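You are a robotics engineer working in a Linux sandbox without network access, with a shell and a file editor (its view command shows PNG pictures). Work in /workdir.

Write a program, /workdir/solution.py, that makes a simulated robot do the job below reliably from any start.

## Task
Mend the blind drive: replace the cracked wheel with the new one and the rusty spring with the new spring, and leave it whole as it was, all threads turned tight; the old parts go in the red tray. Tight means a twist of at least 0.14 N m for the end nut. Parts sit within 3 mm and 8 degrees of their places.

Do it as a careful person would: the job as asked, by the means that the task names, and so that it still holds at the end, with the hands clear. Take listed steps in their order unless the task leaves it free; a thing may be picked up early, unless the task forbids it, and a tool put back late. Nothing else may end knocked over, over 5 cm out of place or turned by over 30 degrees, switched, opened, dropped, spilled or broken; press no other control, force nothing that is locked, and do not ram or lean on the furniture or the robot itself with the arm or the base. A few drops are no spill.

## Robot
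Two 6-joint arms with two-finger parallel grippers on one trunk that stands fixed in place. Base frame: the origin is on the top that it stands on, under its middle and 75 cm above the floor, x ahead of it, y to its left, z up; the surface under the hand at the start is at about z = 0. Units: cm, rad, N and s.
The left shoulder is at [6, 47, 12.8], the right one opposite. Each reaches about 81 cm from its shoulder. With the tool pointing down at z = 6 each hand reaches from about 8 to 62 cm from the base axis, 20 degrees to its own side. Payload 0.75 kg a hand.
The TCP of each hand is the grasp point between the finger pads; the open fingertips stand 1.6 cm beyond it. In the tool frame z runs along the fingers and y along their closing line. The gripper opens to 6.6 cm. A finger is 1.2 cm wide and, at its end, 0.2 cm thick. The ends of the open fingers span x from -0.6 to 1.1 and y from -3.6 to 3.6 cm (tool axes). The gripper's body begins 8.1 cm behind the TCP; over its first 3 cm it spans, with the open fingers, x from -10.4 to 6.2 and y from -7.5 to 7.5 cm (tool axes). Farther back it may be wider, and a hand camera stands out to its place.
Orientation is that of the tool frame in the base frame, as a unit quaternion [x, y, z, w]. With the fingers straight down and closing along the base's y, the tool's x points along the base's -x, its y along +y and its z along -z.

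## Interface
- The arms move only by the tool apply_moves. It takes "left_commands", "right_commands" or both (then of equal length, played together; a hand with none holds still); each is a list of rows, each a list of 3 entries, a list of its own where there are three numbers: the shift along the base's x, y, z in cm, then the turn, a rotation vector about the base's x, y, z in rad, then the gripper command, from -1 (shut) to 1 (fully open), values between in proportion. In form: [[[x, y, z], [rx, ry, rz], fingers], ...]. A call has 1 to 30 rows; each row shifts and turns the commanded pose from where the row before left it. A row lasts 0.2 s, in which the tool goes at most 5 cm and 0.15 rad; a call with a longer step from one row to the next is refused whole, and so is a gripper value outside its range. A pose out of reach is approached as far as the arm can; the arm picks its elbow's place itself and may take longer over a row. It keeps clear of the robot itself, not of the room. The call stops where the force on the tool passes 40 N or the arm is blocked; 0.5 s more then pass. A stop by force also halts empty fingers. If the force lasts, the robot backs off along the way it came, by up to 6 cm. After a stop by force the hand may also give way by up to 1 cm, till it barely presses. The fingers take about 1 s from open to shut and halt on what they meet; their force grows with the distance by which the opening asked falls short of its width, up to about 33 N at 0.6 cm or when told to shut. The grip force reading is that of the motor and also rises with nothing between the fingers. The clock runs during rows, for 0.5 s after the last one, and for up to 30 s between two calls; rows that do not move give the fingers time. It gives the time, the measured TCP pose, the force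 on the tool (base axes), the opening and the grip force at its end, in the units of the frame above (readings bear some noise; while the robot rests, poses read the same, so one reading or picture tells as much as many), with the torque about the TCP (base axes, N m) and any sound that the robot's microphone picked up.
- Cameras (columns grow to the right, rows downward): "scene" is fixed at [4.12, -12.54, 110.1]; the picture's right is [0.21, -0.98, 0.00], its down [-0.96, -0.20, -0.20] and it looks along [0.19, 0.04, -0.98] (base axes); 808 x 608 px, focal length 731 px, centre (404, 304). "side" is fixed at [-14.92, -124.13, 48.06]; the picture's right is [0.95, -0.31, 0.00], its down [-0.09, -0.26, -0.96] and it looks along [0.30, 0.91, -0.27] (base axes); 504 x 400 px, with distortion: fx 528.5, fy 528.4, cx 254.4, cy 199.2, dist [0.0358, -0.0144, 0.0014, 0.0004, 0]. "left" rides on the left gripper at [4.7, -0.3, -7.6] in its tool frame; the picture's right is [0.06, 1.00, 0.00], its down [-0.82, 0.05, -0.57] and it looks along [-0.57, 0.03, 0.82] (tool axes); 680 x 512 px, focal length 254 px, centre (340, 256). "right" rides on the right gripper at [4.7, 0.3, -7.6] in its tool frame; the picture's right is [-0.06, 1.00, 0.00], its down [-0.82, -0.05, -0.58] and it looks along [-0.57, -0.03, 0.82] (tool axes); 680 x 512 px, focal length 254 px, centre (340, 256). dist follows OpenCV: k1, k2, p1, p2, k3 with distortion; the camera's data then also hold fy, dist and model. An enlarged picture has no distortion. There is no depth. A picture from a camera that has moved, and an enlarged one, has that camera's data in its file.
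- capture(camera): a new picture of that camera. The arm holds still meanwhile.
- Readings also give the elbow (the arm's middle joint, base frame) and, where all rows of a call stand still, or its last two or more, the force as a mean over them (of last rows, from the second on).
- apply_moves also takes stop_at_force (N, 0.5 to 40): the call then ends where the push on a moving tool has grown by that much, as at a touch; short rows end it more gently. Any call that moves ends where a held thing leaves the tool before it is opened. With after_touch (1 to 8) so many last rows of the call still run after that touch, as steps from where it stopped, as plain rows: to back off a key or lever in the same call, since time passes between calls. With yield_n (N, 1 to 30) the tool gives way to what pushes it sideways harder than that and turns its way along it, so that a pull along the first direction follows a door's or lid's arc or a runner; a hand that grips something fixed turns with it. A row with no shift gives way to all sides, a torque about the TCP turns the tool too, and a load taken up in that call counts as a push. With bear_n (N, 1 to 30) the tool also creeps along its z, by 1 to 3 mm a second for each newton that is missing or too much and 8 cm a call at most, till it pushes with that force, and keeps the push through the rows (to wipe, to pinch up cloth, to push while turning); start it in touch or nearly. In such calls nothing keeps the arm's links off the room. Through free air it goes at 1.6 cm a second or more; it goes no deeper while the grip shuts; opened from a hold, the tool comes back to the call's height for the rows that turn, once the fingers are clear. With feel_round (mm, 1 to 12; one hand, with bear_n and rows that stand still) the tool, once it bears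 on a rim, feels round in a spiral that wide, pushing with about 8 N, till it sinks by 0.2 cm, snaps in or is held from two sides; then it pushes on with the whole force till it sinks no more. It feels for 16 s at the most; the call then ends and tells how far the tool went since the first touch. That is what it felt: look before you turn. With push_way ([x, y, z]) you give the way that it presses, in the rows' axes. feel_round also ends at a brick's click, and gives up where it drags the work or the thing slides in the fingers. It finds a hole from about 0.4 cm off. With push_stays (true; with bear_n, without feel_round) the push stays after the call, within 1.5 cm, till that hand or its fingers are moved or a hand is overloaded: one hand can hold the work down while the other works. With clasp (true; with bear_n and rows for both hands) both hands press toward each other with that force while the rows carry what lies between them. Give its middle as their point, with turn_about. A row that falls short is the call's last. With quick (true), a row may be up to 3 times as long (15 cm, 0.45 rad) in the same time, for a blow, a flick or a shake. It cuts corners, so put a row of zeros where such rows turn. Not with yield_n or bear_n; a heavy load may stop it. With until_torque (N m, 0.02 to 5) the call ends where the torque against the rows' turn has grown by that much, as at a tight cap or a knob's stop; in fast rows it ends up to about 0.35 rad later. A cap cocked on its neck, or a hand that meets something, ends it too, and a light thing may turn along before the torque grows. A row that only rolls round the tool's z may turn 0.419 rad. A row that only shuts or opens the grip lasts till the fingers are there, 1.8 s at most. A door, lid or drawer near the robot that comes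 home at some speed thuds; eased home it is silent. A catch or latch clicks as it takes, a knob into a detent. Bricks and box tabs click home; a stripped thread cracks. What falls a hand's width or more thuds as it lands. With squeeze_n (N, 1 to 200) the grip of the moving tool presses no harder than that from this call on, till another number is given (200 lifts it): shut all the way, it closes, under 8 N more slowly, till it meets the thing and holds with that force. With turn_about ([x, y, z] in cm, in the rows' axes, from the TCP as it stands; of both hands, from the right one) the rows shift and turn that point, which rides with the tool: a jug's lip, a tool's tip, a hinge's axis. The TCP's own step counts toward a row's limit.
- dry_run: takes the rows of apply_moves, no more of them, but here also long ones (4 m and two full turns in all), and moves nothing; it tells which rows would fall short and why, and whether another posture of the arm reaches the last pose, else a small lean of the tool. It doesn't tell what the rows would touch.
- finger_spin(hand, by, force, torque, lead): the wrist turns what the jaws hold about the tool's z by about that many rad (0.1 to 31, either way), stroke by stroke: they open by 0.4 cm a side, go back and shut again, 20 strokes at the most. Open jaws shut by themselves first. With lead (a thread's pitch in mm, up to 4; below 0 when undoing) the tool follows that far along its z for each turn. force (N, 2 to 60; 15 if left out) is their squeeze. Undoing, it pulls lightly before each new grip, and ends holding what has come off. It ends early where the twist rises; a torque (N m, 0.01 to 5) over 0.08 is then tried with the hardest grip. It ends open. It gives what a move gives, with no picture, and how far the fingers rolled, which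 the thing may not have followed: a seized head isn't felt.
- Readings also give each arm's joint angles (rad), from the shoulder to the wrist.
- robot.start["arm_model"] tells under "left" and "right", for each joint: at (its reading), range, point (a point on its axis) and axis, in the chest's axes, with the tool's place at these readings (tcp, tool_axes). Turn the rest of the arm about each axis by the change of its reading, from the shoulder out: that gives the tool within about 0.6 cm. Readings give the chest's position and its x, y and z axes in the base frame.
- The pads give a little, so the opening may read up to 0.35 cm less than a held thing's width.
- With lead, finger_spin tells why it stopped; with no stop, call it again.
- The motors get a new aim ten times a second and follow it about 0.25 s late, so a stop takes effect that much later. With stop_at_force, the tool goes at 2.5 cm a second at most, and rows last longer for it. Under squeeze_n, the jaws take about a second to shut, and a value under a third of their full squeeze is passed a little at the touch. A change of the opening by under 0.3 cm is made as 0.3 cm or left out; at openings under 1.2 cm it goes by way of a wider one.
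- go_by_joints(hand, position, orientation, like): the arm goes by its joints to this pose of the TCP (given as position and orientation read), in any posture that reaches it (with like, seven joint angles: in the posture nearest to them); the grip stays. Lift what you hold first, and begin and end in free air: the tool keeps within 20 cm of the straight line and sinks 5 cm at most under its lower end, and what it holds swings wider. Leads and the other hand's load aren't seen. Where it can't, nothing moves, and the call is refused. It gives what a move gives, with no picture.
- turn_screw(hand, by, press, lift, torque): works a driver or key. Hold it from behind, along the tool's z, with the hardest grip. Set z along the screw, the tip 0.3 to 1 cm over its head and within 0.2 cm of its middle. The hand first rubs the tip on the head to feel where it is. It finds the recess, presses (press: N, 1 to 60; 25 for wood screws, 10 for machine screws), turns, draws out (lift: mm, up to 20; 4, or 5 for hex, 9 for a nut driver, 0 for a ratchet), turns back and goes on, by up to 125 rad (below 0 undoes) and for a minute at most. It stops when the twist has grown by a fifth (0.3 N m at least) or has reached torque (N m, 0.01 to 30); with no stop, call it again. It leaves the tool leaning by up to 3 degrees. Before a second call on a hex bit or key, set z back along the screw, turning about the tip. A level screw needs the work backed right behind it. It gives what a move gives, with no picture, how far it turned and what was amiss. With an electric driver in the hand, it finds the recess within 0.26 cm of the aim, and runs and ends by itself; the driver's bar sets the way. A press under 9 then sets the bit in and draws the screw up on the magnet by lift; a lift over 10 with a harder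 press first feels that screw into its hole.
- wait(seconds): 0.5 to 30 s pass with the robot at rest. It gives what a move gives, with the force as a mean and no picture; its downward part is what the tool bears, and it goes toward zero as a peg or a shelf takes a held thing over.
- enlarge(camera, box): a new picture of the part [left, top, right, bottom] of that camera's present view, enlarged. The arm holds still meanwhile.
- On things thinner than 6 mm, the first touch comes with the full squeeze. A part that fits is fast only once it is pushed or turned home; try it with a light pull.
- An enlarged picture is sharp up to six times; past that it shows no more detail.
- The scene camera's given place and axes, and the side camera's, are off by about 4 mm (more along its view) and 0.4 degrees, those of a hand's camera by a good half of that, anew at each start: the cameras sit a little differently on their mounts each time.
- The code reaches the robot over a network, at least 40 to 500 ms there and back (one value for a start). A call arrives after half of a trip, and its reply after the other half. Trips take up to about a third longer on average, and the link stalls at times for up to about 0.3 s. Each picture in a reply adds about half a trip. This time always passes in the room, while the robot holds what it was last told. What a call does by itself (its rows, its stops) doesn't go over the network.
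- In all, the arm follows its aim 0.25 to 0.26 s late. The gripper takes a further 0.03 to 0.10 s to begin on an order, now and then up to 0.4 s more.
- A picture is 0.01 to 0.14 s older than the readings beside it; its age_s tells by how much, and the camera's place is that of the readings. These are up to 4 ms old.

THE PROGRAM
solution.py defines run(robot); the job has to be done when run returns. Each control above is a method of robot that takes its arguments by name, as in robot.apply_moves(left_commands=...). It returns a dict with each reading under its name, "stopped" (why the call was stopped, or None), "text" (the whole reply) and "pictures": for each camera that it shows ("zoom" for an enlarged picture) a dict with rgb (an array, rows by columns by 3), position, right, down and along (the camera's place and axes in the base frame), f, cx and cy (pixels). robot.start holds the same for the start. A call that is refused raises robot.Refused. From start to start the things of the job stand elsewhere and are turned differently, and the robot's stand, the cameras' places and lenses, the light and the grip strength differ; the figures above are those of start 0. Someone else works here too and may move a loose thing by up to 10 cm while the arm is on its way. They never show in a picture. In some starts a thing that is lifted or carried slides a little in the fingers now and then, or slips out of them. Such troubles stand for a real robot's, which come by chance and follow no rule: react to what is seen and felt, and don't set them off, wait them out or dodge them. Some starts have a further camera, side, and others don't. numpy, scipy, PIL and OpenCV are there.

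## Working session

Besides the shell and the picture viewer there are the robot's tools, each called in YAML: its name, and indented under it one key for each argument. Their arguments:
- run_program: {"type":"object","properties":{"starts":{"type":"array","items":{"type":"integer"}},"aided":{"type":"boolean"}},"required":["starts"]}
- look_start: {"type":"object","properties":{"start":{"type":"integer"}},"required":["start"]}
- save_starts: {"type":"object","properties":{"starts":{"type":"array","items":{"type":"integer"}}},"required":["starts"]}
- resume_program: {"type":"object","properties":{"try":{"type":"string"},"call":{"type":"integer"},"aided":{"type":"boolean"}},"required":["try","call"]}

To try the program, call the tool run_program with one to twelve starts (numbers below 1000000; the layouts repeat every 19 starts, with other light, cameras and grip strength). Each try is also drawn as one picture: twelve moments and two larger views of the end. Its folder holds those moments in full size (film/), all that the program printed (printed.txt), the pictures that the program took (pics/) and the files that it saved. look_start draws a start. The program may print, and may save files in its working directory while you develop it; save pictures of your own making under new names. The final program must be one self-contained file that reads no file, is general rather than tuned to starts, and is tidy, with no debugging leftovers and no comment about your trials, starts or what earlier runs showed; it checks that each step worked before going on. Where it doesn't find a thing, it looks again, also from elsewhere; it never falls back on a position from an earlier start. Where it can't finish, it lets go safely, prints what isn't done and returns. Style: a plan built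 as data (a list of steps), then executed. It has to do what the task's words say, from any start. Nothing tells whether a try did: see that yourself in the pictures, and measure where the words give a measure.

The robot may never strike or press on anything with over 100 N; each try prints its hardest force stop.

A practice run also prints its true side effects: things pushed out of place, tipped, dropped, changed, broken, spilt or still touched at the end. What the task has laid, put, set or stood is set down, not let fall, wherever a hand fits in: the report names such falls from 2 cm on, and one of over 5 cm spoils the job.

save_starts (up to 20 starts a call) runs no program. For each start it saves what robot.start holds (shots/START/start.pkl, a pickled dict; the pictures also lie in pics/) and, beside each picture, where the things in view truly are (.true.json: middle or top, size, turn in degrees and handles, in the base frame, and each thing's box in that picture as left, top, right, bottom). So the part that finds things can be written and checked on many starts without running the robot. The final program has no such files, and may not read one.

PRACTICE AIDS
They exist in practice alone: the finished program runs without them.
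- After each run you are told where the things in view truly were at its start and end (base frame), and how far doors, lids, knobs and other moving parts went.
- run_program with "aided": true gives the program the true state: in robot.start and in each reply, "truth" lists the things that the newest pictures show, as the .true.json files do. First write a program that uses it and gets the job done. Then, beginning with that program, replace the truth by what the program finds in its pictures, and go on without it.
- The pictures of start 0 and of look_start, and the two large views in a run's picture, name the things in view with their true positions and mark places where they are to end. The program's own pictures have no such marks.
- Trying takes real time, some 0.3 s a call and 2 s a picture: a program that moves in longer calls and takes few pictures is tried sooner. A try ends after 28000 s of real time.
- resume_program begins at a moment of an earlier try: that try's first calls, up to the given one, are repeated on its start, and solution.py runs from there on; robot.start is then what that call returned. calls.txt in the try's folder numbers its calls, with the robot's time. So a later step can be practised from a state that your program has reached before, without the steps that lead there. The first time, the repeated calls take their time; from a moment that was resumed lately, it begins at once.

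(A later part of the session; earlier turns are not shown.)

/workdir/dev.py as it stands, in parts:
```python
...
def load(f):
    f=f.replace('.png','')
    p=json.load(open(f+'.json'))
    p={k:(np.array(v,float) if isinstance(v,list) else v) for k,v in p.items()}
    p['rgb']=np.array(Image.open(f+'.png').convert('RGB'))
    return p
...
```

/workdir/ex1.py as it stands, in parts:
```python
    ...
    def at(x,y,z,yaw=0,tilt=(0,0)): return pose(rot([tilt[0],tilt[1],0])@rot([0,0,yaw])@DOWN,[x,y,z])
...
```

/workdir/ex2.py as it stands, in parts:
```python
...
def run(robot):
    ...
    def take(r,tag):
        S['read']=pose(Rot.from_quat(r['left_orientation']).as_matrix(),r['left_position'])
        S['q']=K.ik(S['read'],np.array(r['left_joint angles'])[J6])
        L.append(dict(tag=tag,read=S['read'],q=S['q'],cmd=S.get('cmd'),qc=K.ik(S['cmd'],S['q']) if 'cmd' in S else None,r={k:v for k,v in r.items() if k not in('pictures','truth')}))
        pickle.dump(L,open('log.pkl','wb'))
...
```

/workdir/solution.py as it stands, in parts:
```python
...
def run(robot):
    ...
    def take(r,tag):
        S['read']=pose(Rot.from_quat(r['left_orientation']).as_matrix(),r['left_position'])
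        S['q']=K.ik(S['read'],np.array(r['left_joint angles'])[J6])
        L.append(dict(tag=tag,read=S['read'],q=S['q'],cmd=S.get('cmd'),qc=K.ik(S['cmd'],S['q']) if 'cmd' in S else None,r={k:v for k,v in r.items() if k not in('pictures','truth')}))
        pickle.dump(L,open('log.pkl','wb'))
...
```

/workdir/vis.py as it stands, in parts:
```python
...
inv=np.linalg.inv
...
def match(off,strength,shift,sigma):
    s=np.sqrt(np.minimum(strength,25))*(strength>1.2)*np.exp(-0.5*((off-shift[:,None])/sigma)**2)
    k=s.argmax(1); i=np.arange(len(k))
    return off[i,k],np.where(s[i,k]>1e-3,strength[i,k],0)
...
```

```bash
cd /workdir && mkdir -p old && cp kin.py vis.py blk.py arm.py ex1.py ex2.py old/ && mkdir -p src && cat > src/a_geo.py <<'E'
"""Mend the blind drive: strip the pin, bin the old wheel and spring, rebuild it with the new ones.

Lengths are in cm and angles in rad. Poses are 4 x 4 matrices. The origin of a part is the
middle of its underside; that of the block is where the pin's axis meets the mat.
"""
from dataclasses import dataclass

import cv2
import numpy as np
from numpy.linalg import inv, norm
from scipy.spatial.transform import Rotation


# ---------------------------------------------------------------- geometry

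def rot(vector):
    return Rotation.from_rotvec(vector).as_matrix()


def rotvec(matrix):
    return Rotation.from_matrix(matrix).as_rotvec()


def pose(turn=np.eye(3), place=(0, 0, 0)):
    result = np.eye(4)
    result[:3, :3], result[:3, 3] = turn, place
    return result


def shift(x=0.0, y=0.0, z=0.0):
    return pose(place=(x, y, z))


def spin(angle):
    return pose(rot([0, 0, angle]))


def apply(frame, points):
    return np.asarray(points, float) @ frame[:3, :3].T + frame[:3, 3]


def unit(vectors):
    return vectors / (norm(vectors, axis=-1, keepdims=True) + 1e-12)


def gap(to, start):
    """Shift and turn, in the common axes, that lead from one pose to another."""
    return np.r_[to[:3, 3] - start[:3, 3], rotvec(to[:3, :3] @ start[:3, :3].T)]


def nudged(frame, step):
    """The frame after a shift and turn in its own axes."""
    return frame @ pose(rot(step[3:]), step[:3])


def step_between(start, to):
    change = inv(start) @ to
    return np.r_[change[:3, 3], rotvec(change[:3, :3])]


def between(start, to, share):
    step = gap(to, start) * share
    return pose(rot(step[3:]) @ start[:3, :3], start[:3, 3] + step[:3])


def pointing_down(place, yaw):
    """Tool pose with the fingers down; at yaw 0 the hand camera is on the robot's side."""
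    return pose(rot([0, 0, yaw]) @ rot([0, np.pi, 0]), place)


def yaw_of(hand):
    return np.arctan2(-hand[0, 1], hand[1, 1])


def kalman(state, cover, slope, surprise, noise):
    gain = cover @ slope.T @ inv(slope @ cover @ slope.T + noise)
    cover = cover - gain @ slope @ cover
    return state + gain @ surprise, (cover + cover.T) / 2


class Chain:
    """Kinematics of one arm."""
    JOINTS = [0, 1, 3, 4, 5, 6]

    def __init__(self, start, side):
        model = start['arm_model'][side]
        chest = pose(np.array(start['chest axes']).T, start['chest position'])
        self.rest = np.array(model['at'])[self.JOINTS]
        self.range = np.array(model['range'])[self.JOINTS]
        self.points = apply(chest, model['point'])[self.JOINTS]
        self.axes = unit(np.array(model['axis'])[self.JOINTS] @ chest[:3, :3].T)
        tool_axes = Rotation.from_matrix(np.array(model['tool_axes']).T).as_matrix()
        self.tool = chest @ pose(tool_axes, model['tcp'])

    def forward(self, joints):
        """The tool's pose and its Jacobian."""
        frame, axes, points = np.eye(4), [], []
        turns = rot(self.axes * (joints - self.rest)[:, None])
        for axis, point, turn in zip(self.axes, self.points, turns):
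            axes.append(frame[:3, :3] @ axis)
            points.append(apply(frame, point))
            frame = frame @ pose(turn, point - turn @ point)
        frame = frame @ self.tool
        return frame, np.hstack([np.cross(axes, frame[:3, 3] - np.array(points)), axes]).T

    def place(self, joints):
        return self.forward(joints)[0]

    def solve(self, goal, joints):
        for _ in range(40):
            frame, jacobian = self.forward(joints)
            miss = gap(goal, frame)
            if abs(miss).max() < 1e-5:
                break
            step = np.linalg.lstsq(jacobian, miss, rcond=None)[0]
            joints = joints + step * min(1, 0.3 / abs(step).max())
        return joints
E
cat > src/b_vis.py <<'E'
# ---------------------------------------------------------------- fitting outlines to pictures
# An outline is a function of the eye's place that gives the visible edge points of a thing,
# one a row: the point and the edge's direction, in the thing's own frame.

def line(start, end, step=0.25, trim=0.15):
    start, end = np.array(start, float), np.array(end, float)
    length = norm(end - start)
    shares = np.linspace(trim / length, 1 - trim / length, max(int(length / step), 2))[:, None]
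    return np.hstack([start + shares * (end - start), 0 * shares + (end - start) / length])


def arc(radius, z, middle=(0, 0), start=0.0, sweep=2 * np.pi, count=48):
    angle = start + (np.arange(count) + 0.5) / count * sweep
    cos, sin = np.cos(angle), np.sin(angle)
    return np.stack([middle[0] + radius * cos, middle[1] + radius * sin, z + 0 * cos, -sin, cos, 0 * cos], 1)


def flanks(eye, radius, low, high):
    """The two lines along which a cylinder stands out against the ground."""
    away = np.hypot(*eye[:2])
    if away < 1.15 * radius:
        return np.zeros((0, 6))
    angles = np.arctan2(eye[1], eye[0]) + np.arccos(radius / away) * np.array([-1, 1])
    feet = radius * np.stack([np.cos(angles), np.sin(angles)], 1)
    return np.vstack([line((*foot, low), (*foot, high), 0.15, 0.1) for foot in feet])


def behind_box(eye, points, low, high):
    ray = points - eye + 1e-9
    a, b = (np.array(low) - eye) / ray, (np.array(high) - eye) / ray
    return np.maximum(np.minimum(a, b).max(1), 0) < np.minimum(np.maximum(a, b).min(1), 1)


def behind_tube(eye, points, radius, low, high, bore=0.0):
    ray = points - eye + 1e-9
    square, along = (ray[:, :2] ** 2).sum(1), ray[:, :2] @ eye[:2]

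    def crossings(r):
        half = np.sqrt(np.maximum(along ** 2 - square * (eye[:2] @ eye[:2] - r * r), 0))
        return (-along - half) / square, (-along + half) / square

    a, b = (low + 0.02 - eye[2]) / ray[:, 2], (high - 0.02 - eye[2]) / ray[:, 2]
    enter, leave = crossings(radius - 0.02)
    enter = np.maximum(np.maximum(enter, np.minimum(a, b)), 0)
    leave = np.minimum(np.minimum(leave, np.maximum(a, b)), 1)
    hidden = enter < leave
    if bore:
        bore_enter, bore_leave = crossings(bore + 0.02)
        hidden &= (bore_enter > enter) | (bore_leave < leave)
    return hidden


def colour_dot(a, b):
    """Product of two colour gradients that counts a change of hue more than one of brightness."""
    return (a * b).mean(-1) + 3 * ((a * b).mean(-1) - a.mean(-1) * b.mean(-1))


@dataclass
class Fit:
    pose: np.ndarray                # of the thing, in the camera's frame
    support: float = 0.0            # share of the outline that lies on edges
    count: int = 0
    weight: np.ndarray = None       # information on the pose, in the thing's axes


class Picture:
    def __init__(self, rgb, focal, centre, told, blind=()):
        self.rgb, self.focal, self.centre, self.told = rgb, focal, np.array(centre, float), told
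        self.size = np.array(rgb.shape[1::-1])
        self.tone = cv2.GaussianBlur(np.sqrt(rgb.astype(np.float32) + 4) * 16, (0, 0), 0.7)
        self.blind, self.open = blind, np.ones(rgb.shape[:2], np.uint8)
        for body in blind:
            cv2.fillConvexPoly(self.open, cv2.convexHull(self.project(body).astype(np.int32)), 0)

    @classmethod
    def of(cls, shot, blind=()):
        axes = Rotation.from_matrix(np.array([shot['right'], shot['down'], shot['along']]).T).as_matrix()
        centre = (shot['cx'] - 0.5, shot['cy'] - 0.5)
        return cls(shot['rgb'], float(shot['f']), centre, pose(axes, shot['position']), blind)

    def shrunk(self, factor):
        if factor < 1.2:
            return self
        rgb = cv2.resize(self.rgb, None, fx=1 / factor, fy=1 / factor, interpolation=cv2.INTER_AREA)
        return Picture(rgb, self.focal / factor, (self.centre + 0.5) / factor - 0.5, self.told, self.blind)

    def project(self, points):
        return self.centre + self.focal * points[..., :2] / np.maximum(points[..., 2:], 0.1)

    def sample(self, image, pixels):
        grid = pixels.astype(np.float32).reshape(len(pixels), -1, 2)
        values = cv2.remap(image, grid[..., 0], grid[..., 1], cv2.INTER_LINEAR, borderMode=cv2.BORDER_REPLICATE)
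        return values.reshape(pixels.shape[:-1] + image.shape[2:])

    def shows(self, pixels):
        inside = ((pixels > 3) & (pixels < self.size - 4)).all(-1)
        return inside & (self.sample(self.open, pixels) > 0)

    def trace(self, outline, frame):
        """Points of an outline that are in view, with their pixels and the edge normals there."""
        edges = outline(inv(frame)[:3, 3])
        points = apply(frame, edges[:, :3])
        pixels = self.project(points)
        along = unit(self.project(points + 1e-3 * edges[:, 3:] @ frame[:3, :3].T) - pixels)
        seen = self.shows(pixels) if len(edges) else np.zeros(0, bool)
        return edges[seen, :3], pixels[seen], along[seen, ::-1] * [-1, 1]

    def edges_across(self, pixels, normals, reach):
        """Offsets and strengths of the edges met along each normal."""
        steps, sideways = np.arange(-reach - 2, reach + 3.0), np.arange(-2, 3.0)
        grid = (pixels[:, None, None] + steps[:, None, None] * normals[:, None, None]
                + sideways[:, None] * (normals[:, ::-1] * [1, -1])[:, None, None])
        profile = self.sample(self.tone, grid).mean(2)
        slope = (profile[:, 2:] - profile[:, :-2]) / 2
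        strength = np.sqrt(np.maximum(colour_dot(slope, slope), 0))
        before, here, after = strength[:, :-2], strength[:, 1:-1], strength[:, 2:]
        peak = (here > before) & (here >= after) & (here > 1.2)
        offset = steps[2:-2] + 0.5 * (before - after) / np.minimum(before - 2 * here + after, -1e-6)
        return offset * peak, here * peak

    def fit(self, outline, guess, reaches, spread):
        """Pull an outline onto the edges, searching less far (in pixels) in each round."""
        frame, prior = guess, np.diag(1 / np.array(spread, float) ** 2)
        for reach in reaches:
            points, pixels, normals = self.trace(outline, frame)
            if len(points) < 12:
                return Fit(frame)
            offsets, strengths = self.edges_across(pixels, normals, reach + 1)
            seen = apply(frame, points)
            pull = np.c_[normals, -(normals * seen[:, :2]).sum(1) / seen[:, 2]] * self.focal / seen[:, 2:]
            pull = pull @ frame[:3, :3]
            slope = np.hstack([pull, np.cross(points, pull)])
            rows, step = np.arange(len(points)), np.zeros(6)
            for sigma in np.maximum(reach * np.array([0.7, 0.6, 0.5, 0.4, 0.35, 0.3]), 0.8):
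                near = np.exp(-0.5 * ((offsets - (slope @ step)[:, None]) / sigma) ** 2)
                best = (np.sqrt(np.minimum(strengths, 25)) * near).argmax(1)
                offset, strength = offsets[rows, best], strengths[rows, best]
                miss = offset - slope @ step
                trust = strength / (strength + 3) / (1 + (miss / (0.6 * sigma)) ** 2) / max(sigma, 1) ** 2 / 2
                weight = slope.T @ (slope * trust[:, None]) + prior
                step = np.linalg.solve(weight, slope.T @ (trust * offset) + prior @ step_between(frame, guess))
            frame = nudged(frame, step)
        good = (strength > 1.5) & (abs(offset - slope @ step) < 1.0)
        return Fit(frame, good.mean(), good.sum(), weight)

    def edge_field(self, blur):
        """Edge direction at each pixel as a doubled-angle vector, so that the contrast's sign drops out."""
        gx, gy = (cv2.Sobel(self.tone, cv2.CV_32F, *order) / 8 for order in ((1, 0), (0, 1)))
        xx, yy, xy = colour_dot(gx, gx), colour_dot(gy, gy), colour_dot(gx, gy)
        return cv2.GaussianBlur(np.dstack([xx - yy, 2 * xy]) * (self.open / (xx + yy + 9))[..., None], (0, 0), blur)

    def slide(self, outline, guesses, reach):
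        """Slide each guess over the picture by up to reach pixels; the best matches come first."""
        field, reach, matches = self.edge_field(1.2), int(reach) + 1, []
        for frame in guesses:
            points, pixels, normals = self.trace(outline, frame)
            if len(points) < 12:
                continue
            corner = np.floor(pixels.min(0)).astype(int)
            cells = np.round(pixels - corner).astype(int)
            stencil = np.zeros((*(cells.max(0)[::-1] + 1), 2), np.float32)
            doubled = np.c_[normals[:, 0] ** 2 - normals[:, 1] ** 2, 2 * normals.prod(1)]
            np.add.at(stencil, (cells[:, 1], cells[:, 0]), doubled)
            window = cv2.warpAffine(field, np.float32([[1, 0, reach - corner[0]], [0, 1, reach - corner[1]]]),
                                    (stencil.shape[1] + 2 * reach, stencil.shape[0] + 2 * reach))
            scores = cv2.matchTemplate(window, stencil, cv2.TM_CCORR) / len(points)
            row, column = np.unravel_index(scores.argmax(), scores.shape)
            depth = apply(frame, points)[:, 2].mean() / self.focal
            matches.append((scores.max(), shift((column - reach) * depth, (row - reach) * depth) @ frame))
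        return [frame for _, frame in sorted(matches, key=lambda match: -match[0])]

    def lock(self, outline, guess, reach, spread, detail, turns=(0,), scales=(1,)):
        """Find an outline within reach cm of a guess: coarsely at detail pixels a cm, then finely."""
        distance = norm(guess[:3, 3])
        small = self.shrunk(self.focal / distance / detail)
        guesses = [shift(*guess[:3, 3] * (scale - 1)) @ guess @ spin(turn) for turn in turns for scale in scales]
        starts = small.slide(outline, guesses, reach * small.focal / distance)[:4]
        fits = [small.fit(outline, start, (6, 4, 3, 2), spread) for start in starts]
        if not fits:
            return Fit(guess)
        return self.fit(outline, max(fits, key=lambda fit: fit.count).pose, (5, 4, 3, 2), spread)
E
cat > src/c_block.py <<'E'
# ---------------------------------------------------------------- shapes

MAT = 0.6                           # thickness of the mat
PIN_TOP = 10.28
FINGER_END = 1.63                   # how far the fingertips stand beyond the TCP
FULL_OPENING = 6.6


def plate_edges():
    """Edges of the steel bracket on the block and of the chain guard."""
    edges = [line((-2.2, -3.594, 2.46), (2.2, -3.594, 2.46), 0.2), arc(2.844, 3.914), arc(2.5, 3.914)]
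    edges += [line((-3.6, y, 4.458), (3.6, y, 4.458)) for y in (4.125, 4.389)]
    for side in (-1, 1):
        x = 3.587 * side
        edges += [line((x, -2.2, 2.46), (x, -0.9, 2.46), 0.15), line((x, 0.9, 2.46), (x, 4.1, 2.46), 0.2),
                  line((x, 4.125, 2.6), (x, 4.125, 4.5), 0.2),
                  arc(1.444, 2.46, (2.143 * side, -2.15), (side - 3) * np.pi / 4, np.pi / 2, 10),
                  line((5.776 * side, -0.8, 2.428), (5.776 * side, 0.8, 2.428), 0.12)]
        edges += [line((3.7 * side, y, 2.428), (5.72 * side, y, 2.428), 0.15) for y in (-0.795, 0.795)]
    return np.vstack(edges + [arc(0.304, PIN_TOP, count=20)])


def block_outline(tubes):
    """Outline of the block, less what the tubes (radius, low, high) on its pin hide."""
    fixed, half, height, rounding = plate_edges(), (7.0, 5.0), 2.19, 0.254

    def outline(eye):
        edges = [fixed]
        for axis in (0, 1):
            for side in (-1, 1):
                outside = side * eye[axis] > half[axis]
                middle = np.array([half[axis] - rounding, rounding if outside else height - rounding])
                out, z = middle + rounding * unit(np.array([side * eye[axis], eye[2]]) - middle)[::-1] * [1, -1]
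                ends = [(side * out, end, z) if axis == 0 else (end, side * out, z)
                        for end in (0.4 - half[1 - axis], half[1 - axis] - 0.4)]
                edges.append(line(*ends, 0.4))
        edges = np.vstack(edges)
        points = edges[:, :3]
        hidden = behind_box(eye, points, (-3.57, 4.2, 2.2), (3.57, 4.35, 4.37))
        for tube in [(2.75, 2.5, 3.9, 2.65), (0.55, 2.5, 8.7), *tubes]:
            hidden |= behind_tube(eye, points, *tube)
        return edges[~hidden]

    return outline


BLOCK_CORNERS = np.array([(x, y, z) for x in (-7, 7) for y in (-5, 5) for z in (0, 2.2)]
                         + [(x, y, PIN_TOP) for x in (-1.5, 1.5) for y in (-1.5, 1.5)])

# Sharp edges of the open finger on the tool's +y side, and the corners of its whole body.
FINGER_EDGES = [((0.83, 3.3, 1.628), (-0.116, 3.3, 1.632), 0.08), ((-0.116, 3.3, 1.632), (-1.204, 3.295, -4.8), 0.25),
                ((0.458, 3.308, -0.521), (-0.557, 3.312, -5.76), 0.25),
                ((0.458, 3.308, -0.521), (1.599, 3.298, -4.69), 0.25),
                ((0.934, 3.598, 1.3), (2.356, 4.793, -4.2), 0.25)]
FINGER_BODY = np.array([(0.95, 3.25, 1.72), (-0.2, 3.25, 1.72), (0.95, 3.65, 1.72), (-1.3, 3.25, -4.8),
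                        (2.5, 3.25, -4.2), (2.5, 5.0, -4.2), (-1.3, 7.0, -4.8), (2.5, 7.0, -4.8)])


def finger_outline(_eye):
    return np.vstack([line(np.multiply(start, mirror), np.multiply(end, mirror), step)
                      for mirror in ((1, 1, 1), (1, -1, 1)) for start, end, step in FINGER_EDGES])


def finger_bodies(opening):
    body = FINGER_BODY - [0, (FULL_OPENING - opening) / 2, 0]
    return [body, body * [1, -1, 1]]
E
cat > src/e_arm.py <<'E'
# ---------------------------------------------------------------- one arm

class Trouble(Exception):
    """A step did not work out."""


class Arm:
    """Moves a hand to true poses in spite of soft, sticking joints and offset readings.

    Each joint rests below its aim by a sag and follows it only outside a band of friction.
    Both are learnt on the way, and every aim is set ahead by them.
    """

    def __init__(self, robot, side):
        self.robot, self.side = robot, side
        self.chain = Chain(robot.start, side)
        self.offsets = np.zeros(6)                  # true joint angles less the read ones
        self.sag = np.array([0, -17, -8, 0, -2, 0]) * 1e-3
        self.band = np.array([6, 10.5, 8, 2, 2, 5]) * 1e-3
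        self.play_cover = np.diag(np.array([1, 5, 4, 2, 3, 2, 1.5, 2.5, 2, 1, 1, 2]) * 1e-3) ** 2
        self.grip = 1.0
        self.note(robot.start)
        self.aim = None                             # commanded joint angles, once they are known
        picture = Picture.of(robot.start['pictures'][side])
        self.lens = picture.focal, picture.centre + 0.5, picture.size
        told = inv(picture.told) @ self.chain.place(self.joints)
        fingers = picture.lock(finger_outline, told, 0.8, (0.5, 0.5, 0.5, 0.004, 0.004, 0.004), 30,
                               scales=(0.95, 1, 1.05))
        self.mount = fingers.pose if fingers.support > 0.6 else told     # the tool, seen from the camera

    def note(self, reply):
        reading = {key[len(self.side) + 1:]: value for key, value in reply.items() if key.startswith(self.side + '_')}
        read = pose(Rotation.from_quat(reading['orientation']).as_matrix(), reading['position'])
        self.joints = self.chain.solve(read, np.array(reading['joint angles'])[Chain.JOINTS])
        self.opening = reading['opening']
        self.twist = read[:3, 2] @ reading['wrist_torque']
        return reply

    @property
    def hand(self):
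        return self.chain.place(self.joints + self.offsets)

    @property
    def camera(self):
        return self.hand @ inv(self.mount)

    def joints_for(self, goal, near):
        return self.chain.solve(goal, near + self.offsets) - self.offsets

    def take_charge(self, rise=0.0):
        """Give the arm an absolute aim, from which all rows can then be reckoned."""
        goal = shift(z=rise) @ self.chain.place(self.joints + self.sag)
        self.note(self.robot.go_by_joints(hand=self.side, position=goal[:3, 3].tolist(),
                                          orientation=Rotation.from_matrix(goal[:3, :3]).as_quat().tolist()))
        self.aim = self.chain.solve(goal, self.joints)

    def send(self, aims, grips=None, **options):
        """Command a row for each set of joint angles."""
        rows, last = [], self.chain.place(self.aim)
        for aim, grip in zip(aims, grips or [self.grip] * len(aims)):
            frame = self.chain.place(aim)
            step = np.round(gap(frame, last), 6)
            rolls = norm((aim - self.aim)[:5]) < 1e-9
            count = int(max(norm(step[:3]) / 4.9, norm(step[3:]) / (0.415 if rolls else 0.148))) + 1
            rows += [[(step[:3] / count).tolist(), (step[3:] / count).tolist(), float(grip)]] * count
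            last, self.aim, self.grip = frame, aim, grip
        for first in range(0, len(rows), 30):
            reply = self.note(self.robot.apply_moves(**{self.side + '_commands': rows[first:first + 30]}, **options))
            if reply['stopped']:
                self.aim = self.joints + self.sag
                raise Trouble(f"the {self.side} arm was stopped: {reply['stopped']}")

    def move(self, *goals, pace=3.0, free=True):
        """Go through the goals in straight lines, by about pace cm a row. Not free: in touch with something."""
        start = joints = self.joints
        push = np.clip(self.aim - joints - self.sag, -self.band, self.band)
        run, aims, frame = np.zeros(6), [], self.hand
        for goal in goals:
            way = gap(goal, frame)
            count = int(1.3 * max(norm(way[:3]) / pace, norm(way[3:]) / 0.11)) + 1
            for share in np.arange(1, count + 1) / count:
                ahead = self.joints_for(between(frame, goal, share - 0.1 * np.sin(2 * np.pi * share)), joints)
                step, joints = ahead - joints, ahead
                run = np.where(run * step > 0, run + step, step)
                push = np.clip(push + 10 * step, -self.band, self.band)
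                aims.append(joints + self.sag + push)
            frame = goal
        self.send(aims + aims[-1:])
        if free:
            self.learn_play(start, push, run)

    def learn_play(self, start, push, run):
        travel = norm((self.joints - start)[1:3])
        self.play_cover += np.diag(np.r_[np.array([0, 1, 1, 0, 0.3, 0]) * 0.015 * travel + 0.0007, [0.0003] * 6]) ** 2
        way, lag = np.sign(push), self.aim - self.joints
        surprise = lag - self.sag - way * self.band
        went = (abs(run) > 0.01) | ((self.joints - start) * way > 0.0015) | (surprise * way > 0)
        slid = went & (abs(push) >= self.band)
        if slid.any():
            spread = inv(self.chain.forward(self.joints)[1]) * [0.02, 0.02, 0.02, 0.003, 0.003, 0.003]
            noise = (spread @ spread.T + 0.0007 ** 2 * np.eye(6))[slid][:, slid]
            play, self.play_cover = kalman(np.r_[self.sag, self.band], self.play_cover,
                                           np.hstack([np.eye(6), np.diag(way)])[slid], surprise[slid], noise)
            self.sag, self.band = play[:6], np.clip(play[6:], 0.0005, 0.03)
        self.sag = np.clip(self.sag, lag - self.band - 0.003, lag + self.band + 0.003)

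    def set_fingers(self, opening, **options):
        """Open to so many cm; 0 shuts."""
        self.send([self.aim] * 2, [min(2 * opening / FULL_OPENING - 1, 1)] * 2, **options)

    def look(self, points=None, margin=10):
        """A picture from the hand's camera, enlarged to just show the points if any are given."""
        if points is None:
            shot = self.note(self.robot.capture(camera=self.side))['pictures'][self.side]
        else:
            box = enlarged_box(apply(inv(self.camera), points), *self.lens, margin)
            shot = self.note(self.robot.enlarge(camera=self.side, box=box))['pictures']['zoom']
        return Picture.of(shot, [apply(self.mount, body) for body in finger_bodies(self.opening)])


def enlarged_box(points, focal, centre, size, margin):
    pixels = centre + focal * points[:, :2] / np.maximum(points[:, 2:], 1)
    low, high = np.clip(pixels.min(0) - margin, 0, size), np.clip(pixels.max(0) + margin, 0, size)
    half = np.maximum((high - low) / 2, size / 12)
    middle = np.clip((low + high) / 2, half, size - half)
    return [int(value) for value in np.r_[middle - half, middle + half]]


class Calibration:
    """Keeps the block's pose, the joint offsets and the camera mounts in step with all views of the block."""

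    def __init__(self, arms, block):
        self.arms, self.block = arms, block
        offsets, mount = np.radians([1.5, 1.5, 1.5, 4, 4, 3]), [0.04, 0.04, 0.05, 0.005, 0.005, 0.005]
        self.cover = np.diag(np.r_[1, 1, 0.05, np.tile(np.r_[offsets, mount], len(arms))] ** 2)
        self.last_joints = {arm.side: arm.joints for arm in arms}

    def doubt_block(self, distance, angle):
        self.cover[:3, :3] += np.diag([distance, distance, angle]) ** 2

    def update(self, arm, fit):
        first = 3 + 12 * self.arms.index(arm)
        own = np.r_[0:3, first:first + 12]
        travel = norm((arm.joints - self.last_joints[arm.side])[:5])
        self.last_joints[arm.side] = arm.joints
        self.cover[own[3:9], own[3:9]] += (0.0005 + 0.008 * travel) ** 2

        def varied(change):
            block = shift(*change[:2]) @ self.block @ spin(change[2])
            return block, arm.offsets + change[3:9], nudged(arm.mount, change[9:])

        def miss(change):
            block, offsets, mount = varied(change)
            return step_between(mount @ inv(arm.chain.place(arm.joints + offsets)) @ block, fit.pose)

        noise = 4 * inv(fit.weight) + np.diag([0.01, 0.01, 0.02, 0.001, 0.001, 0.001]) ** 2
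        change = np.zeros(len(self.cover))
        for _ in range(3):
            left, slope = miss(change[own]), np.zeros((6, len(change)))
            slope[:, own] = np.array([left - miss(change[own] + 1e-4 * axis) for axis in np.eye(15)]).T / 1e-4
            change, cover = kalman(0 * change, self.cover, slope, left + slope @ change, noise)
        self.cover = cover
        self.block, arm.offsets, arm.mount = varied(change[own])
        for index, other in enumerate(self.arms):
            if other is not arm:
                other.offsets = other.offsets + change[3 + 12 * index:][:6]
                other.mount = nudged(other.mount, change[3 + 12 * index:][6:12])
E
cat > build.py <<'E'
import sys,glob
fs=sys.argv[1:] or sorted(glob.glob('/workdir/src/[a-y]_*.py'))
src='\n\n'.join(open(f).read().rstrip('\n')+'\n' for f in fs)
open('/workdir/solution.py','w').write(src)
compile(src,'solution.py','exec')
E
cat > lib.py <<'E'
import glob,pickle,json,sys
for _f in sorted(glob.glob('/workdir/src/[a-y]_*.py')): exec(compile(open(_f).read(),_f,'exec'),globals())
from dev import start,truth,load,up
from PIL import Image
np.set_printoptions(suppress=True,linewidth=200,precision=3)
def draw(pic,outline,T,sc=1,g=0.7,col=(0,255,0),im=None):
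    if im is None:
        im=(255*(pic.rgb/255.)**g).astype(np.uint8); im[...,2]=np.where(pic.open>0,im[...,2],np.minimum(im[...,2].astype(int)+50,255)); im=cv2.resize(im,None,fx=sc,fy=sc,interpolation=cv2.INTER_CUBIC)
    if outline is None: return im
    _,px,n=pic.trace(outline,T)
    if len(px)==0: return im
    o,s=pic.edges_across(px,n,2); ok=((abs(o)<1)&(s>1.5)).any(1)
    for u,k in zip(px,ok): cv2.circle(im,tuple(np.round(((u+.5)*sc-.5)*8).astype(int)),8,col if k else (255,0,0),-1,cv2.LINE_AA,3)
    return im
def sheet(ims,cols,out='/workdir/tmp/a.png',labels=None,scale=1):
    h=max(i.shape[0] for i in ims); w=max(i.shape[1] for i in ims); W=np.zeros((h*((len(ims)+cols-1)//cols),w*cols,3),np.uint8)
    for k,i in enumerate(ims):
        i=np.ascontiguousarray(i)
        if labels: cv2.putText(i,str(labels[k]),(4,18),0,.6,(255,255,0),1,cv2.LINE_AA)
        W[h*(k//cols):h*(k//cols)+i.shape[0],w*(k%cols):w*(k%cols)+i.shape[1]]=i
    if scale!=1: W=cv2.resize(W,None,fx=scale,fy=scale,interpolation=cv2.INTER_AREA)
    Image.fromarray(W).save(out)
E
cat > tmp/t6.py <<'E'
import sys; sys.path.insert(0,'/workdir')
from lib import *
class R: pass
r=R(); r.start=start(0)
A=[Arm(r,s) for s in('left','right')]; a=A[0]
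C=Calibration(A,shift(37.8,15,.6)@spin(np.radians(-88)))
out=block_outline([(1.85,4,7.7),(1.5,7.7,10.1)]); ims=[]
for f in sorted(glob.glob('runs/004_start0/v*.pkl')):
    d=pickle.load(open(f,'rb'))
    if d['tag'] in('spring','wheel'): continue
    a.joints=d['q']; pic=Picture.of(d['pic'],[apply(a.mount,b) for b in finger_bodies(d['opening'])])
    G=inv(a.camera)@C.block
    fit=pic.lock(out,G,5 if d['box'] is None else 1.5,(2,2,2,.1,.1,.1),11,np.radians([-6,-3,0,3,6]),(.96,1,1.04))
    s=step_between(G@shift(z=10),fit.pose@shift(z=10))
    if d['tag']=='spun': C.doubt_block(.3,.02)
    C.update(a,fit); s2=step_between(inv(a.camera)@C.block@shift(z=10),fit.pose@shift(z=10))
    print(d['tag'][:16].ljust(16),'%.2f'%fit.support,np.round(s*[10,10,10,57,57,57],1),np.round(s2*[10,10,10,57,57,57],1),np.degrees(a.offsets).round(1),C.block[:2,3].round(2))
    ims.append(draw(pic,out,fit.pose))
sheet([ims[0],ims[-2]],2)
E
time python3 tmp/t6.py
```

```text
first            0.94 [  8.  -12.8   2.9  -1.1  -5.5  -0.6] [-0.2 -0.1 -0.   0.1 -0.2 -0. ] [ 0.4  0.7 -0.5 -4.4  2.9  0.6] [37.01 16.22]
from [1, 1, 1, 1 0.97 [-0.  -0.1 -0.7 -0.1 -0.1 -0. ] [-0.   0.  -0.1 -0.  -0.  -0. ] [ 0.4  0.7 -0.6 -4.5  3.   0.5] [37.06 16.23]
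from [-1, -1, -1 0.97 [ 0.8  0.9  0.4  0.2 -0.1 -0.1] [ 0.1  0.1 -0.1  0.   0.  -0. ] [ 0.7  0.7 -0.5 -4.4  3.1  1.3] [36.86 16.02]
from [1, -1, 1,  0.95 [-0.3 -0.3 -0.3 -0.1  0.   0. ] [-0.1 -0.  -0.  -0.  -0.   0. ] [ 0.7  0.7 -0.6 -4.4  3.1  1.2] [36.91 16.06]
from [-1, 1, -1, 0.97 [-0.1 -0.4  0.  -0.1  0.  -0. ] [-0.  -0.   0.1 -0.1  0.   0. ] [ 0.7  0.7 -0.7 -4.5  3.1  1.5] [36.92 16.04]
(37.3, 15.5, 24) 0.97 [-0.7  0.4  0.6  0.1 -0.   0.2] [-0.  -0.1  0.   0.  -0.   0. ] [ 0.7  0.7 -0.5 -4.4  3.   1.4] [36.87 16.07]
(37.3, 15.5, 13. 0.97 [ 0.6 -0.4 -0.6 -0.1  0.1 -0.2] [ 0.  0. -0. -0.  0. -0.] [ 0.6  0.5 -0.4 -4.4  2.9  1.5] [36.85 16.09]
(37.3, 15.5, 15, 0.94 [ 0.9 -0.2  0.2  0.5 -0.3  0.1] [ 0.1 -0.2  0.1  0.2  0.   0.1] [ 0.6  0.6 -0.4 -4.1  3.2  1.4] [36.77 16.07]
(37.3, 15.5, 15, 0.97 [-0.   0.1  0.1 -0.1  0.2 -0.2] [ 0.1  0.1  0.1 -0.1  0.1 -0.1] [ 0.5  0.5 -0.3 -4.   3.1  1.6] [36.75 16.07]
(30, 15.5, 16)   0.98 [-0.5  0.2  0.6  0.2  0.   0.1] [ 0.  -0.1  0.   0.1  0.   0. ] [ 0.5  0.5 -0.2 -3.9  3.1  1.2] [36.75 16.11]
(42, 15.5, 17)   0.97 [ 0.  -0.2 -0.6 -0.3 -0.1  0.2] [-0.  0. -0. -0. -0.  0.] [ 0.6  0.4 -0.2 -4.1  3.1  1.2] [36.74 16.12]
(37.3, 23, 16)   0.96 [-0.6  0.4  0.3  0.1  0.  -0.1] [-0.  0.  0. -0. -0. -0.] [ 0.6  0.4 -0.1 -4.1  3.   1.2] [36.72 16.15]
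(37.3, 8, 16)    0.95 [ 0.7 -1.2 -0.4  0.1  0.  -0. ] [ 0.  -0.1  0.   0.   0.   0. ] [ 0.5  0.3 -0.  -4.   3.   1. ] [36.69 16.19]
(35, 15.5, 16, 0 0.99 [ 0.4  0.5  0.4  0.1 -0.1  0. ] [-0. -0. -0.  0. -0. -0.] [ 0.5  0.3  0.  -4.   3.1  0.9] [36.69 16.19]
(37.3, 13, 16, 0 0.97 [-0.5 -0.2  0.1  0.1  0.1  0. ] [-0. -0.  0.  0. -0. -0.] [ 0.5  0.3 -0.  -3.9  3.1  0.8] [36.69 16.21]
(26, 15.5, 14)   0.94 [ 1.   0.  -0.  -0.1 -0.1 -0.1] [-0.   0.1 -0.  -0.  -0.  -0. ] [ 0.5  0.2  0.1 -4.   3.1  1. ] [36.68 16.22]
(26, 15.5, 8)    0.93 [ 0.5 -0.1 -0.1  0.   0.1 -0.1] [ 0.1 -0.  -0.   0.   0.1  0. ] [ 0.4  0.2  0.2 -4.   3.1  0.9] [36.67 16.22]
back             0.98 [-0.9 -0.1 -0.2 -0.2  0.   0. ] [-0.  0. -0. -0. -0. -0.] [ 0.5  0.2  0.2 -4.1  3.   1.1] [36.66 16.23]
back2            0.98 [-0.1  0.1  0.1  0.1  0.1  0. ] [ 0. -0.  0.  0.  0.  0.] [ 0.5  0.2  0.2 -4.   3.   1.1] [36.66 16.22]
at nut           0.97 [ 0.1 -0.2 -0.2  0.1 -0.  -0.1] [-0.  -0.1 -0.   0.  -0.  -0. ] [ 0.5  0.2  0.2 -4.   3.   1.1] [36.66 16.23]
narrow           0.98 [ 0.2 -0.1 -0.2 -0.  -0.1 -0.1] [-0.   0.  -0.1 -0.  -0.1 -0. ] [ 0.5  0.2  0.2 -4.   3.   1.1] [36.65 16.23]
spun             0.92 [2.7 2.8 0.1 0.2 0.1 0.2] [ 0.  -0.1  0.   0.1  0.  -0. ] [ 0.5  0.2  0.2 -4.   3.   1.1] [36.96 15.97]
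real	0m4.111s
user	0m4.074s
sys	0m0.137s
```

View /workdir/tmp/a.png

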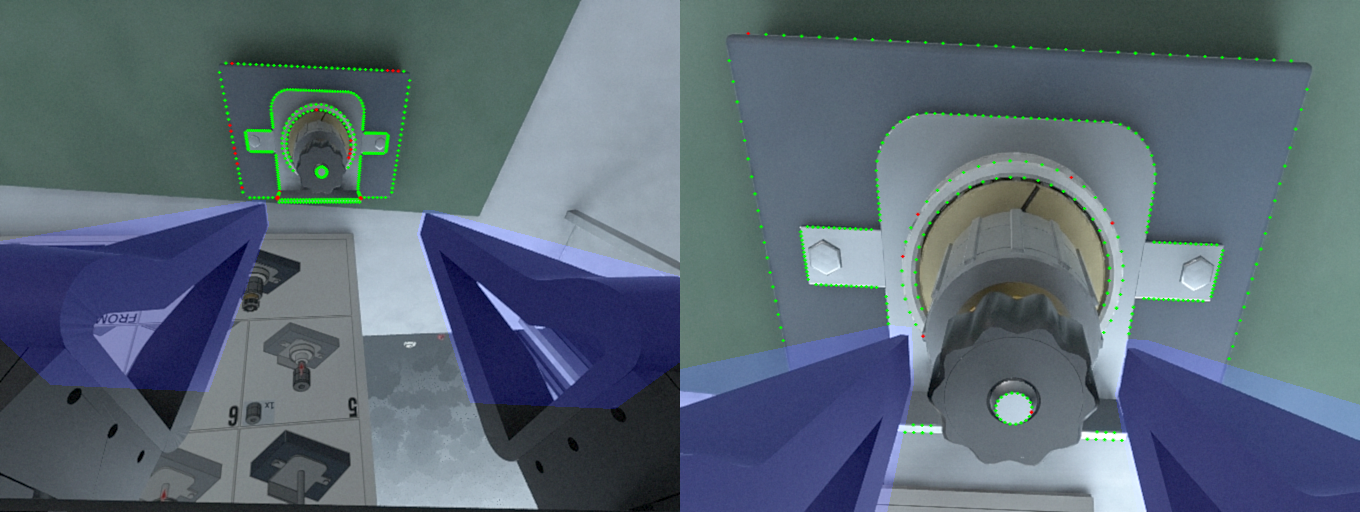

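```bash
cd /workdir && cat > devkit.py <<'E'
import pickle,os
np.set_printoptions(suppress=True,linewidth=200,precision=2)
class Recorder:
    def __init__(s,robot,first=0):
        s.robot,s.start,s.Refused,s.n,s.log=robot,robot.start,robot.Refused,first,[]
    def __getattr__(s,name):
        if name.startswith('__') or name=='robot': raise AttributeError(name)
        def call(**k):
            r=getattr(s.robot,name)(**k); s.n+=1
            s.log.append((s.n,name,k,{a:b for a,b in r.items() if a!='pictures'})); pickle.dump(s.log,open('log.pkl','wb'))
            return r
        return call
    def __reduce__(s): return (dict,())
VIEWS=[0]
def keep(tag,arm,pic,**more):
    VIEWS[0]+=1
    pickle.dump(dict(tag=tag,rgb=pic.rgb,focal=pic.focal,centre=pic.centre,told=pic.told,blind=pic.blind,camera=arm and arm.camera,hand=arm and arm.hand,opening=arm and arm.opening,**more),open('v%03d.pkl'%VIEWS[0],'wb'))
E
cat > ex3.py <<'E'
def run(robot):
    robot=Recorder(robot,7)
    live=robot.start; robot.start=pickle.load(open('/workdir/shots/0/start.pkl','rb'))
    a=Arm(robot,'left'); a.note(live); C=Calibration([a],shift(37.3,15.5,.6)@spin(np.radians(-89)))
    tubes=[(1.85,4,7.7),(1.5,7.7,10.1)]
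    def see(tag,reach=1.5,zoom=True):
        pic=a.look(apply(C.block,BLOCK_CORNERS) if zoom else None); G=inv(a.camera)@C.block
        fit=pic.lock(block_outline(tubes),G,reach,(2,2,2,.1,.1,.1),11,np.radians([-6,-3,0,3,6]),(.96,1,1.04))
        if fit.support>.6: C.update(a,fit)
        print(tag,'%.2f'%fit.support,step_between(G@shift(z=10),fit.pose@shift(z=10))*[10,10,10,57,57,57]); keep(tag,a,pic,block=C.block)
    def over(z,yaw=0): return pointing_down(C.block[:3,3]+[0,0,z],yaw)
    def go(G,**k):
        a.move(G,**k); print('  go',gap(a.hand,G)*[10,10,10,57,57,57],a.band*1e3,a.sag*1e3)
    a.take_charge(1); see('first',5,False)
    go(over(16,1.5)); see('b'); go(over(14,-1.8)); see('c')
    yaw=-1.8+(-2.85-a.joints[5]); go(over(13.5,yaw)); see('d')
    for z in (12.5,11.7,11,10.43,10.43): go(over(z,yaw),pace=.5)
    a.set_fingers(3.8); see('e'); go(over(10.43,yaw))
    a.set_fingers(0); print('shut',a.opening,gap(a.hand,over(10.43,yaw))*10); C.doubt_block(.1,.01); see('shut')
    pickle.dump((a,C),open('s%d.pkl'%robot.n,'wb'))
    e6=np.eye(6)[5]
    for k in range(14):
        a.send([a.aim+e6*(.015 if k<10 else .05)]); print('twist',round(a.twist,3),round((a.aim-a.joints)[5],3),round(a.joints[5],3),robot.log[-1][3]['left_wrist_torque'])
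    def lifted(aim,dz): return a.chain.solve(shift(z=dz)@a.chain.place(aim),aim)
    try:
        P=a.chain.place(a.aim); a.note(robot.apply_moves(left_commands=[[[0,0,0.01],(-P[:3,2]*.4).tolist(),-1]])); a.aim=lifted(a.aim+e6*.4,.01); print('roll with shift accepted')
    except robot.Refused as e: print(e)
    for stroke in range(7):
        z0=a.hand[2,3]; go(pose(pointing_down([0,0,0],yaw_of(a.hand))[:3,:3],a.hand[:3,3]+[0,0,.06]),free=False)
        left=2.85-a.aim[5]
        for k in range(3):
            a.send([a.aim+e6*left/3]); a.send([lifted(a.aim,.04)]*2); print(' part',gap(a.hand,over(10.43,yaw_of(a.hand)))*[10,10,10,57,57,57],a.opening,round(a.twist,2))
        z1=a.hand[2,3]; back=a.aim; a.send([lifted(a.aim,.35)]*3); rose=a.hand[2,3]-z1
        print('stroke',stroke,'rose',round(z1-z0,2),'pull',round(rose,2),robot.log[-1][3]['left_wrist_force'])
        C.doubt_block(.2,.02); see('pulled')
        pickle.dump((a,C),open('s%d.pkl'%robot.n,'wb'))
        if rose>.25: break
        a.send([back]*2); a.set_fingers(4.0); a.send([a.aim+e6*(-2.85-a.aim[5])]); C.doubt_block(.1,.01); see('open')
        go(over(10.43+.11*(stroke+1),yaw)); go(over(10.43+.11*(stroke+1),yaw)); a.set_fingers(0)
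E
python3 build.py src/[a-e]_*.py devkit.py ex3.py
```

```text
(no output)
```

resume_program:
  try: "004_start0"
  call: 7

```text
start 0: the program crashed; ended at 10 s after 2 calls; force stops 0; side effects: none; picture: runs/007_start0/film.png
truly, at the start (base frame, cm): blind bracket block middle [37.3, 15.5, 5.8], turned -89.0 degrees; chain guard middle [37.3, 15.5, 3.9], turned -89.0 degrees; new wheel middle [13.9, 19.0, 1.8], turned -159.0 degrees; new spring middle [26.2, -0.7, 1.5], turned 13.0 degrees; tube adapter middle [37.3, 15.5, 6.5], turned -89.0 degrees; brass collar middle [37.3, 15.5, 8.8], turned -89.0 degrees; end nut middle [37.3, 15.5, 10.0], turned -89.0 degrees; cracked wheel middle [37.3, 15.5, 4.7], turned -89.0 degrees; red tray top [19.6, -28.3, 1.0], turned -93.0 degrees; square bowl middle [48.3, 55.8, 17.1], turned -68.0 degrees; square bowl middle [54.0, -44.1, 2.2], turned -82.0 degrees; wire rack middle [52.0, 63.8, 8.6], turned -80.0 degrees; square bowl middle [45.4, 68.5, 17.2], turned -86.0 degrees; red tray middle [19.6, -28.3, 1.7], turned -93.0 degrees; square bowl middle [54.8, 69.9, 17.1], turned -71.0 degrees
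truly, at the end (base frame, cm): blind bracket block middle [37.3, 15.5, 5.8], turned -89.0 degrees; chain guard middle [37.3, 15.5, 3.9], turned -89.0 degrees; new wheel middle [13.9, 19.0, 1.8], turned -159.0 degrees; new spring middle [26.2, -0.7, 1.5], turned 13.0 degrees; tube adapter middle [37.3, 15.5, 6.5], turned -89.0 degrees; brass collar middle [37.3, 15.5, 8.8], turned -89.0 degrees; end nut middle [37.3, 15.5, 10.0], turned -89.0 degrees; cracked wheel middle [37.3, 15.5, 4.7], turned -89.0 degrees; red tray top [19.6, -28.3, 1.0], turned -93.0 degrees; square bowl middle [54.0, -44.1, 2.2], turned -82.0 degrees; green work board middle [28.3, -0.7, 0.3], turned -93.0 degrees; blind drive leaflet middle [57.4, -1.2, 13.3], turned -89.0 degrees; red tray middle [19.6, -28.3, 1.7], turned -93.0 degrees; square bowl middle [48.3, 55.8, 17.1], turned -68.0 degrees
Traceback (most recent call last):
  File "solution.py", line 572, in run
    a.take_charge(1); see('first',5,False)
                      ~~~^^^^^^^^^^^^^^^^^
  File "solution.py", line 565, in see
    pic=a.look(apply(C.block,BLOCK_CORNERS) if zoom else None); G=inv(a.camera)@C.block
  File "solution.py", line 484, in look
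    shot = self.note(self.robot.capture(camera=self.side))['pictures'][self.side]
           ~~~~~~~~~^^^^^^^^^^^^^^^^^^^^^^^^^^^^^^^^^^^^^^
  File "solution.py", line 403, in note
    read = pose(Rotation.from_quat(reading['orientation']).as_matrix(), reading['position'])
                                   ~~~~~~~^^^^^^^^^^^^^^^
KeyError: 'orientation'
```

```bash
cd /workdir && cut -c1-150 runs/007_start0/printed.txt | head -40; ls runs/007_start0
```

```text
Traceback (most recent call last):
  File "solution.py", line 572, in run
    a.take_charge(1); see('first',5,False)
                      ~~~^^^^^^^^^^^^^^^^^
  File "solution.py", line 565, in see
    pic=a.look(apply(C.block,BLOCK_CORNERS) if zoom else None); G=inv(a.camera)@C.block
  File "solution.py", line 484, in look
    shot = self.note(self.robot.capture(camera=self.side))['pictures'][self.side]
           ~~~~~~~~~^^^^^^^^^^^^^^^^^^^^^^^^^^^^^^^^^^^^^^
  File "solution.py", line 403, in note
    read = pose(Rotation.from_quat(reading['orientation']).as_matrix(), reading['position'])
                                   ~~~~~~~^^^^^^^^^^^^^^^
KeyError: 'orientation'
calls.txt
film
film.png
log.pkl
pics
printed.txt
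solution.py
```

```bash
cd /workdir && python3 -c "
import pickle
L=pickle.load(open('runs/007_start0/log.pkl','rb')); print(L[-1]); print(L[0][3]['text'][:200])
d=pickle.load(open('runs/004_start0/v005.pkl','rb')); print({k:v for k,v in d['pic'].items() if k!='rgb'})
import numpy as np
from lib import *
for k in (1,2,3,4,5,6,7,8,9):
    d=pickle.load(open('runs/004_start0/v%03d.pkl'%k,'rb')); p=Picture.of(d['pic']); M=inv(p.told)@d['read']; print(gap(inv(M),inv(d['told_mount']))*[10,10,10,1e3,1e3,1e3])
"
```

```text
(9, 'capture', {'camera': 'left'}, {'stopped': None, 'text': 'taken', 'taken': ''})
time_s: 9.4
left_position: [37.27, 15.55, 18.73]
left_orientation: [-0.001, 1.0, 0.004, -0.004]
left_wrist_force: [-1.2, 2.6, -2.1]
left_wrist_torque: [-0.02, -0.03, -0.03]
left_opening: 6.6
left_grip
{'position': array([32.02, 15.46, 25.54]), 'right': array([-0.0766,  0.9934, -0.0854]), 'down': array([0.8318, 0.1108, 0.5439]), 'along': array([ 0.5498, -0.0294, -0.8348]), 'f': 807.0, 'cx': 343.2, 'cy': 591.2, 'age_s': 0.038}
[ 0.177 -0.215  0.162 -1.012 -1.249  0.023]
[ 0.273 -0.218  0.015 -0.913 -2.727  0.835]
[ 0.47  -0.018 -0.072 -1.981  0.94  -0.013]
[ 0.196 -0.093  0.103 -1.898  0.129  0.735]
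[ 0.122 -0.083  0.11  -1.177 -2.391  0.731]
[ 0.347  0.185  0.165 -1.182 -0.385  0.834]
[ 0.226 -0.179  0.267 -0.203 -2.221  1.455]
[-0.766 -0.178  0.089 -1.067 -0.417  1.753]
[ 0.241 -1.109  0.12  -0.922 -2.619 -0.418]
```

```bash
cd /workdir && python3 - <<'E'
s=open('src/e_arm.py').read()
s=s.replace("""        told = inv(picture.told) @ self.chain.place(self.joints)
        fingers = picture.lock(finger_outline, told, 0.8,""","""        self.told_mount = told = inv(picture.told) @ self.chain.tool
        fingers = picture.lock(finger_outline, told, 0.8,""")
s=s.replace("""            shot = self.note(self.robot.capture(camera=self.side))['pictures'][self.side]""","""            shot = self.robot.capture(camera=self.side)['pictures'][self.side]""")
s=s.replace("""            shot = self.note(self.robot.enlarge(camera=self.side, box=box))['pictures']['zoom']
        return Picture.of(shot, [apply(self.mount, body) for body in finger_bodies(self.opening)])""","""            shot = self.robot.enlarge(camera=self.side, box=box)['pictures']['zoom']
        picture = Picture.of(shot, [apply(self.mount, body) for body in finger_bodies(self.opening)])
        self.joints = self.chain.solve(picture.told @ self.told_mount, self.joints)
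        return picture""")
open('src/e_arm.py','w').write(s)
E
cat > fake0.py <<'E'
# crash check only: perfect arm, canned picture
import sys,os,runpy; sys.path.insert(0,'/workdir')
from lib import *
class Fake:
    class Refused(Exception): pass
    def __init__(s):
        s.start=start(0); s.K={h:Chain(s.start,h) for h in('left','right')}; s.q={h:s.K[h].rest for h in s.K}; s.cmd={h:s.K[h].tool for h in s.K}; s.g={h:1 for h in s.K}
        s.M={h:inv(Picture.of(s.start['pictures'][h]).told)@s.K[h].tool for h in s.K}
    def reply(s):
        r=dict(stopped=None,text='')
        for h in s.K:
            s.q[h]=s.K[h].solve(s.cmd[h],s.q[h]); T=s.K[h].place(s.q[h])
            r.update({h+'_position':T[:3,3],h+'_orientation':Rotation.from_matrix(T[:3,:3]).as_quat(),h+'_joint angles':np.insert(s.q[h],2,0),h+'_opening':max(3.3*(s.g[h]+1),2.5),h+'_wrist_torque':[0,0,0],h+'_wrist_force':[0,0,0],h+'_gripper_force':0})
        return r
    def apply_moves(s,left_commands=None,right_commands=None,**k):
        for h,rows in(('left',left_commands),('right',right_commands)):
            if rows is None: continue
            assert 1<=len(rows)<=30; json.dumps(rows)
            for d,w,g in rows:
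                assert norm(d)<=5 and norm(w)<=.419 and -1<=g<=1
                s.cmd[h]=pose(rot(w)@s.cmd[h][:3,:3],s.cmd[h][:3,3]+d); s.g[h]=g; s.q[h]=s.K[h].solve(s.cmd[h],s.q[h])
        return s.reply()
    def go_by_joints(s,hand,position,orientation): s.cmd[hand]=pose(Rotation.from_quat(orientation).as_matrix(),position); return s.reply()
    def wait(s,**k): return s.reply()
    def finger_spin(s,**k): return s.reply()
    def capture(s,camera,box=None):
        d=dict(s.start['pictures'][camera])
        if camera in s.K: T=s.cmd[camera]@inv(s.M[camera]); d.update(position=T[:3,3],right=T[:3,0],down=T[:3,1],along=T[:3,2])
        return dict(pictures={camera:d,'zoom':d})
    enlarge=capture
os.makedirs('/tmp/fk',exist_ok=True); os.chdir('/tmp/fk')
import types; m=types.ModuleType('sol'); sys.modules['sol']=m; exec(compile(open('/workdir/solution.py').read(),'/workdir/solution.py','exec'),m.__dict__)
f=Fake(); f.start=dict(f.start); m.run(f)
E
sed -i "s/pickle.dump((a,C),open('s%d.pkl'%robot.n,'wb'))/save(robot,a=a,C=C)/" ex3.py
cat >> devkit.py <<'E'
class _P(pickle.Pickler):
    def reducer_override(s,o):
        if isinstance(o,type) and globals().get(o.__name__) is o and o.__module__ not in('builtins','numpy') and not o.__module__.startswith('scipy'): return (eval,('CLASSES[%r]'%o.__name__,))
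        return NotImplemented
def save(robot,**k):
    _P(open('s%d.pkl'%robot.n,'wb')).dump(k)
def restore(path):
    import builtins; builtins.CLASSES=globals(); return pickle.load(open(path,'rb'))
E
python3 build.py src/[a-e]_*.py devkit.py ex3.py; python3 fake0.py 2>&1 | tail -5 | cut -c1-200; python3 -c "
from lib import *
exec(open('devkit.py').read()); import glob; print(restore(glob.glob('/tmp/fk/s*.pkl')[0]))"
```

```text
 part [-0.08 -0.18  3.03 -0.08 -0.19  0.  ] 2.5 0.0
 part [-0.09 -0.16  3.43 -0.06 -0.2  -0.  ] 2.5 0.0
 part [-0.09 -0.13  3.83 -0.06 -0.22 -0.  ] 2.5 0.0
stroke 0 rose 0.39 pull 0.35 [0, 0, 0]
pulled 0.07 [ 2.12 -6.49 -7.    4.61  2.53  0.12]
{'a': <lib.Arm object at 0x7fefadda4590>, 'C': <lib.Calibration object at 0x7fefadda4ad0>}
```

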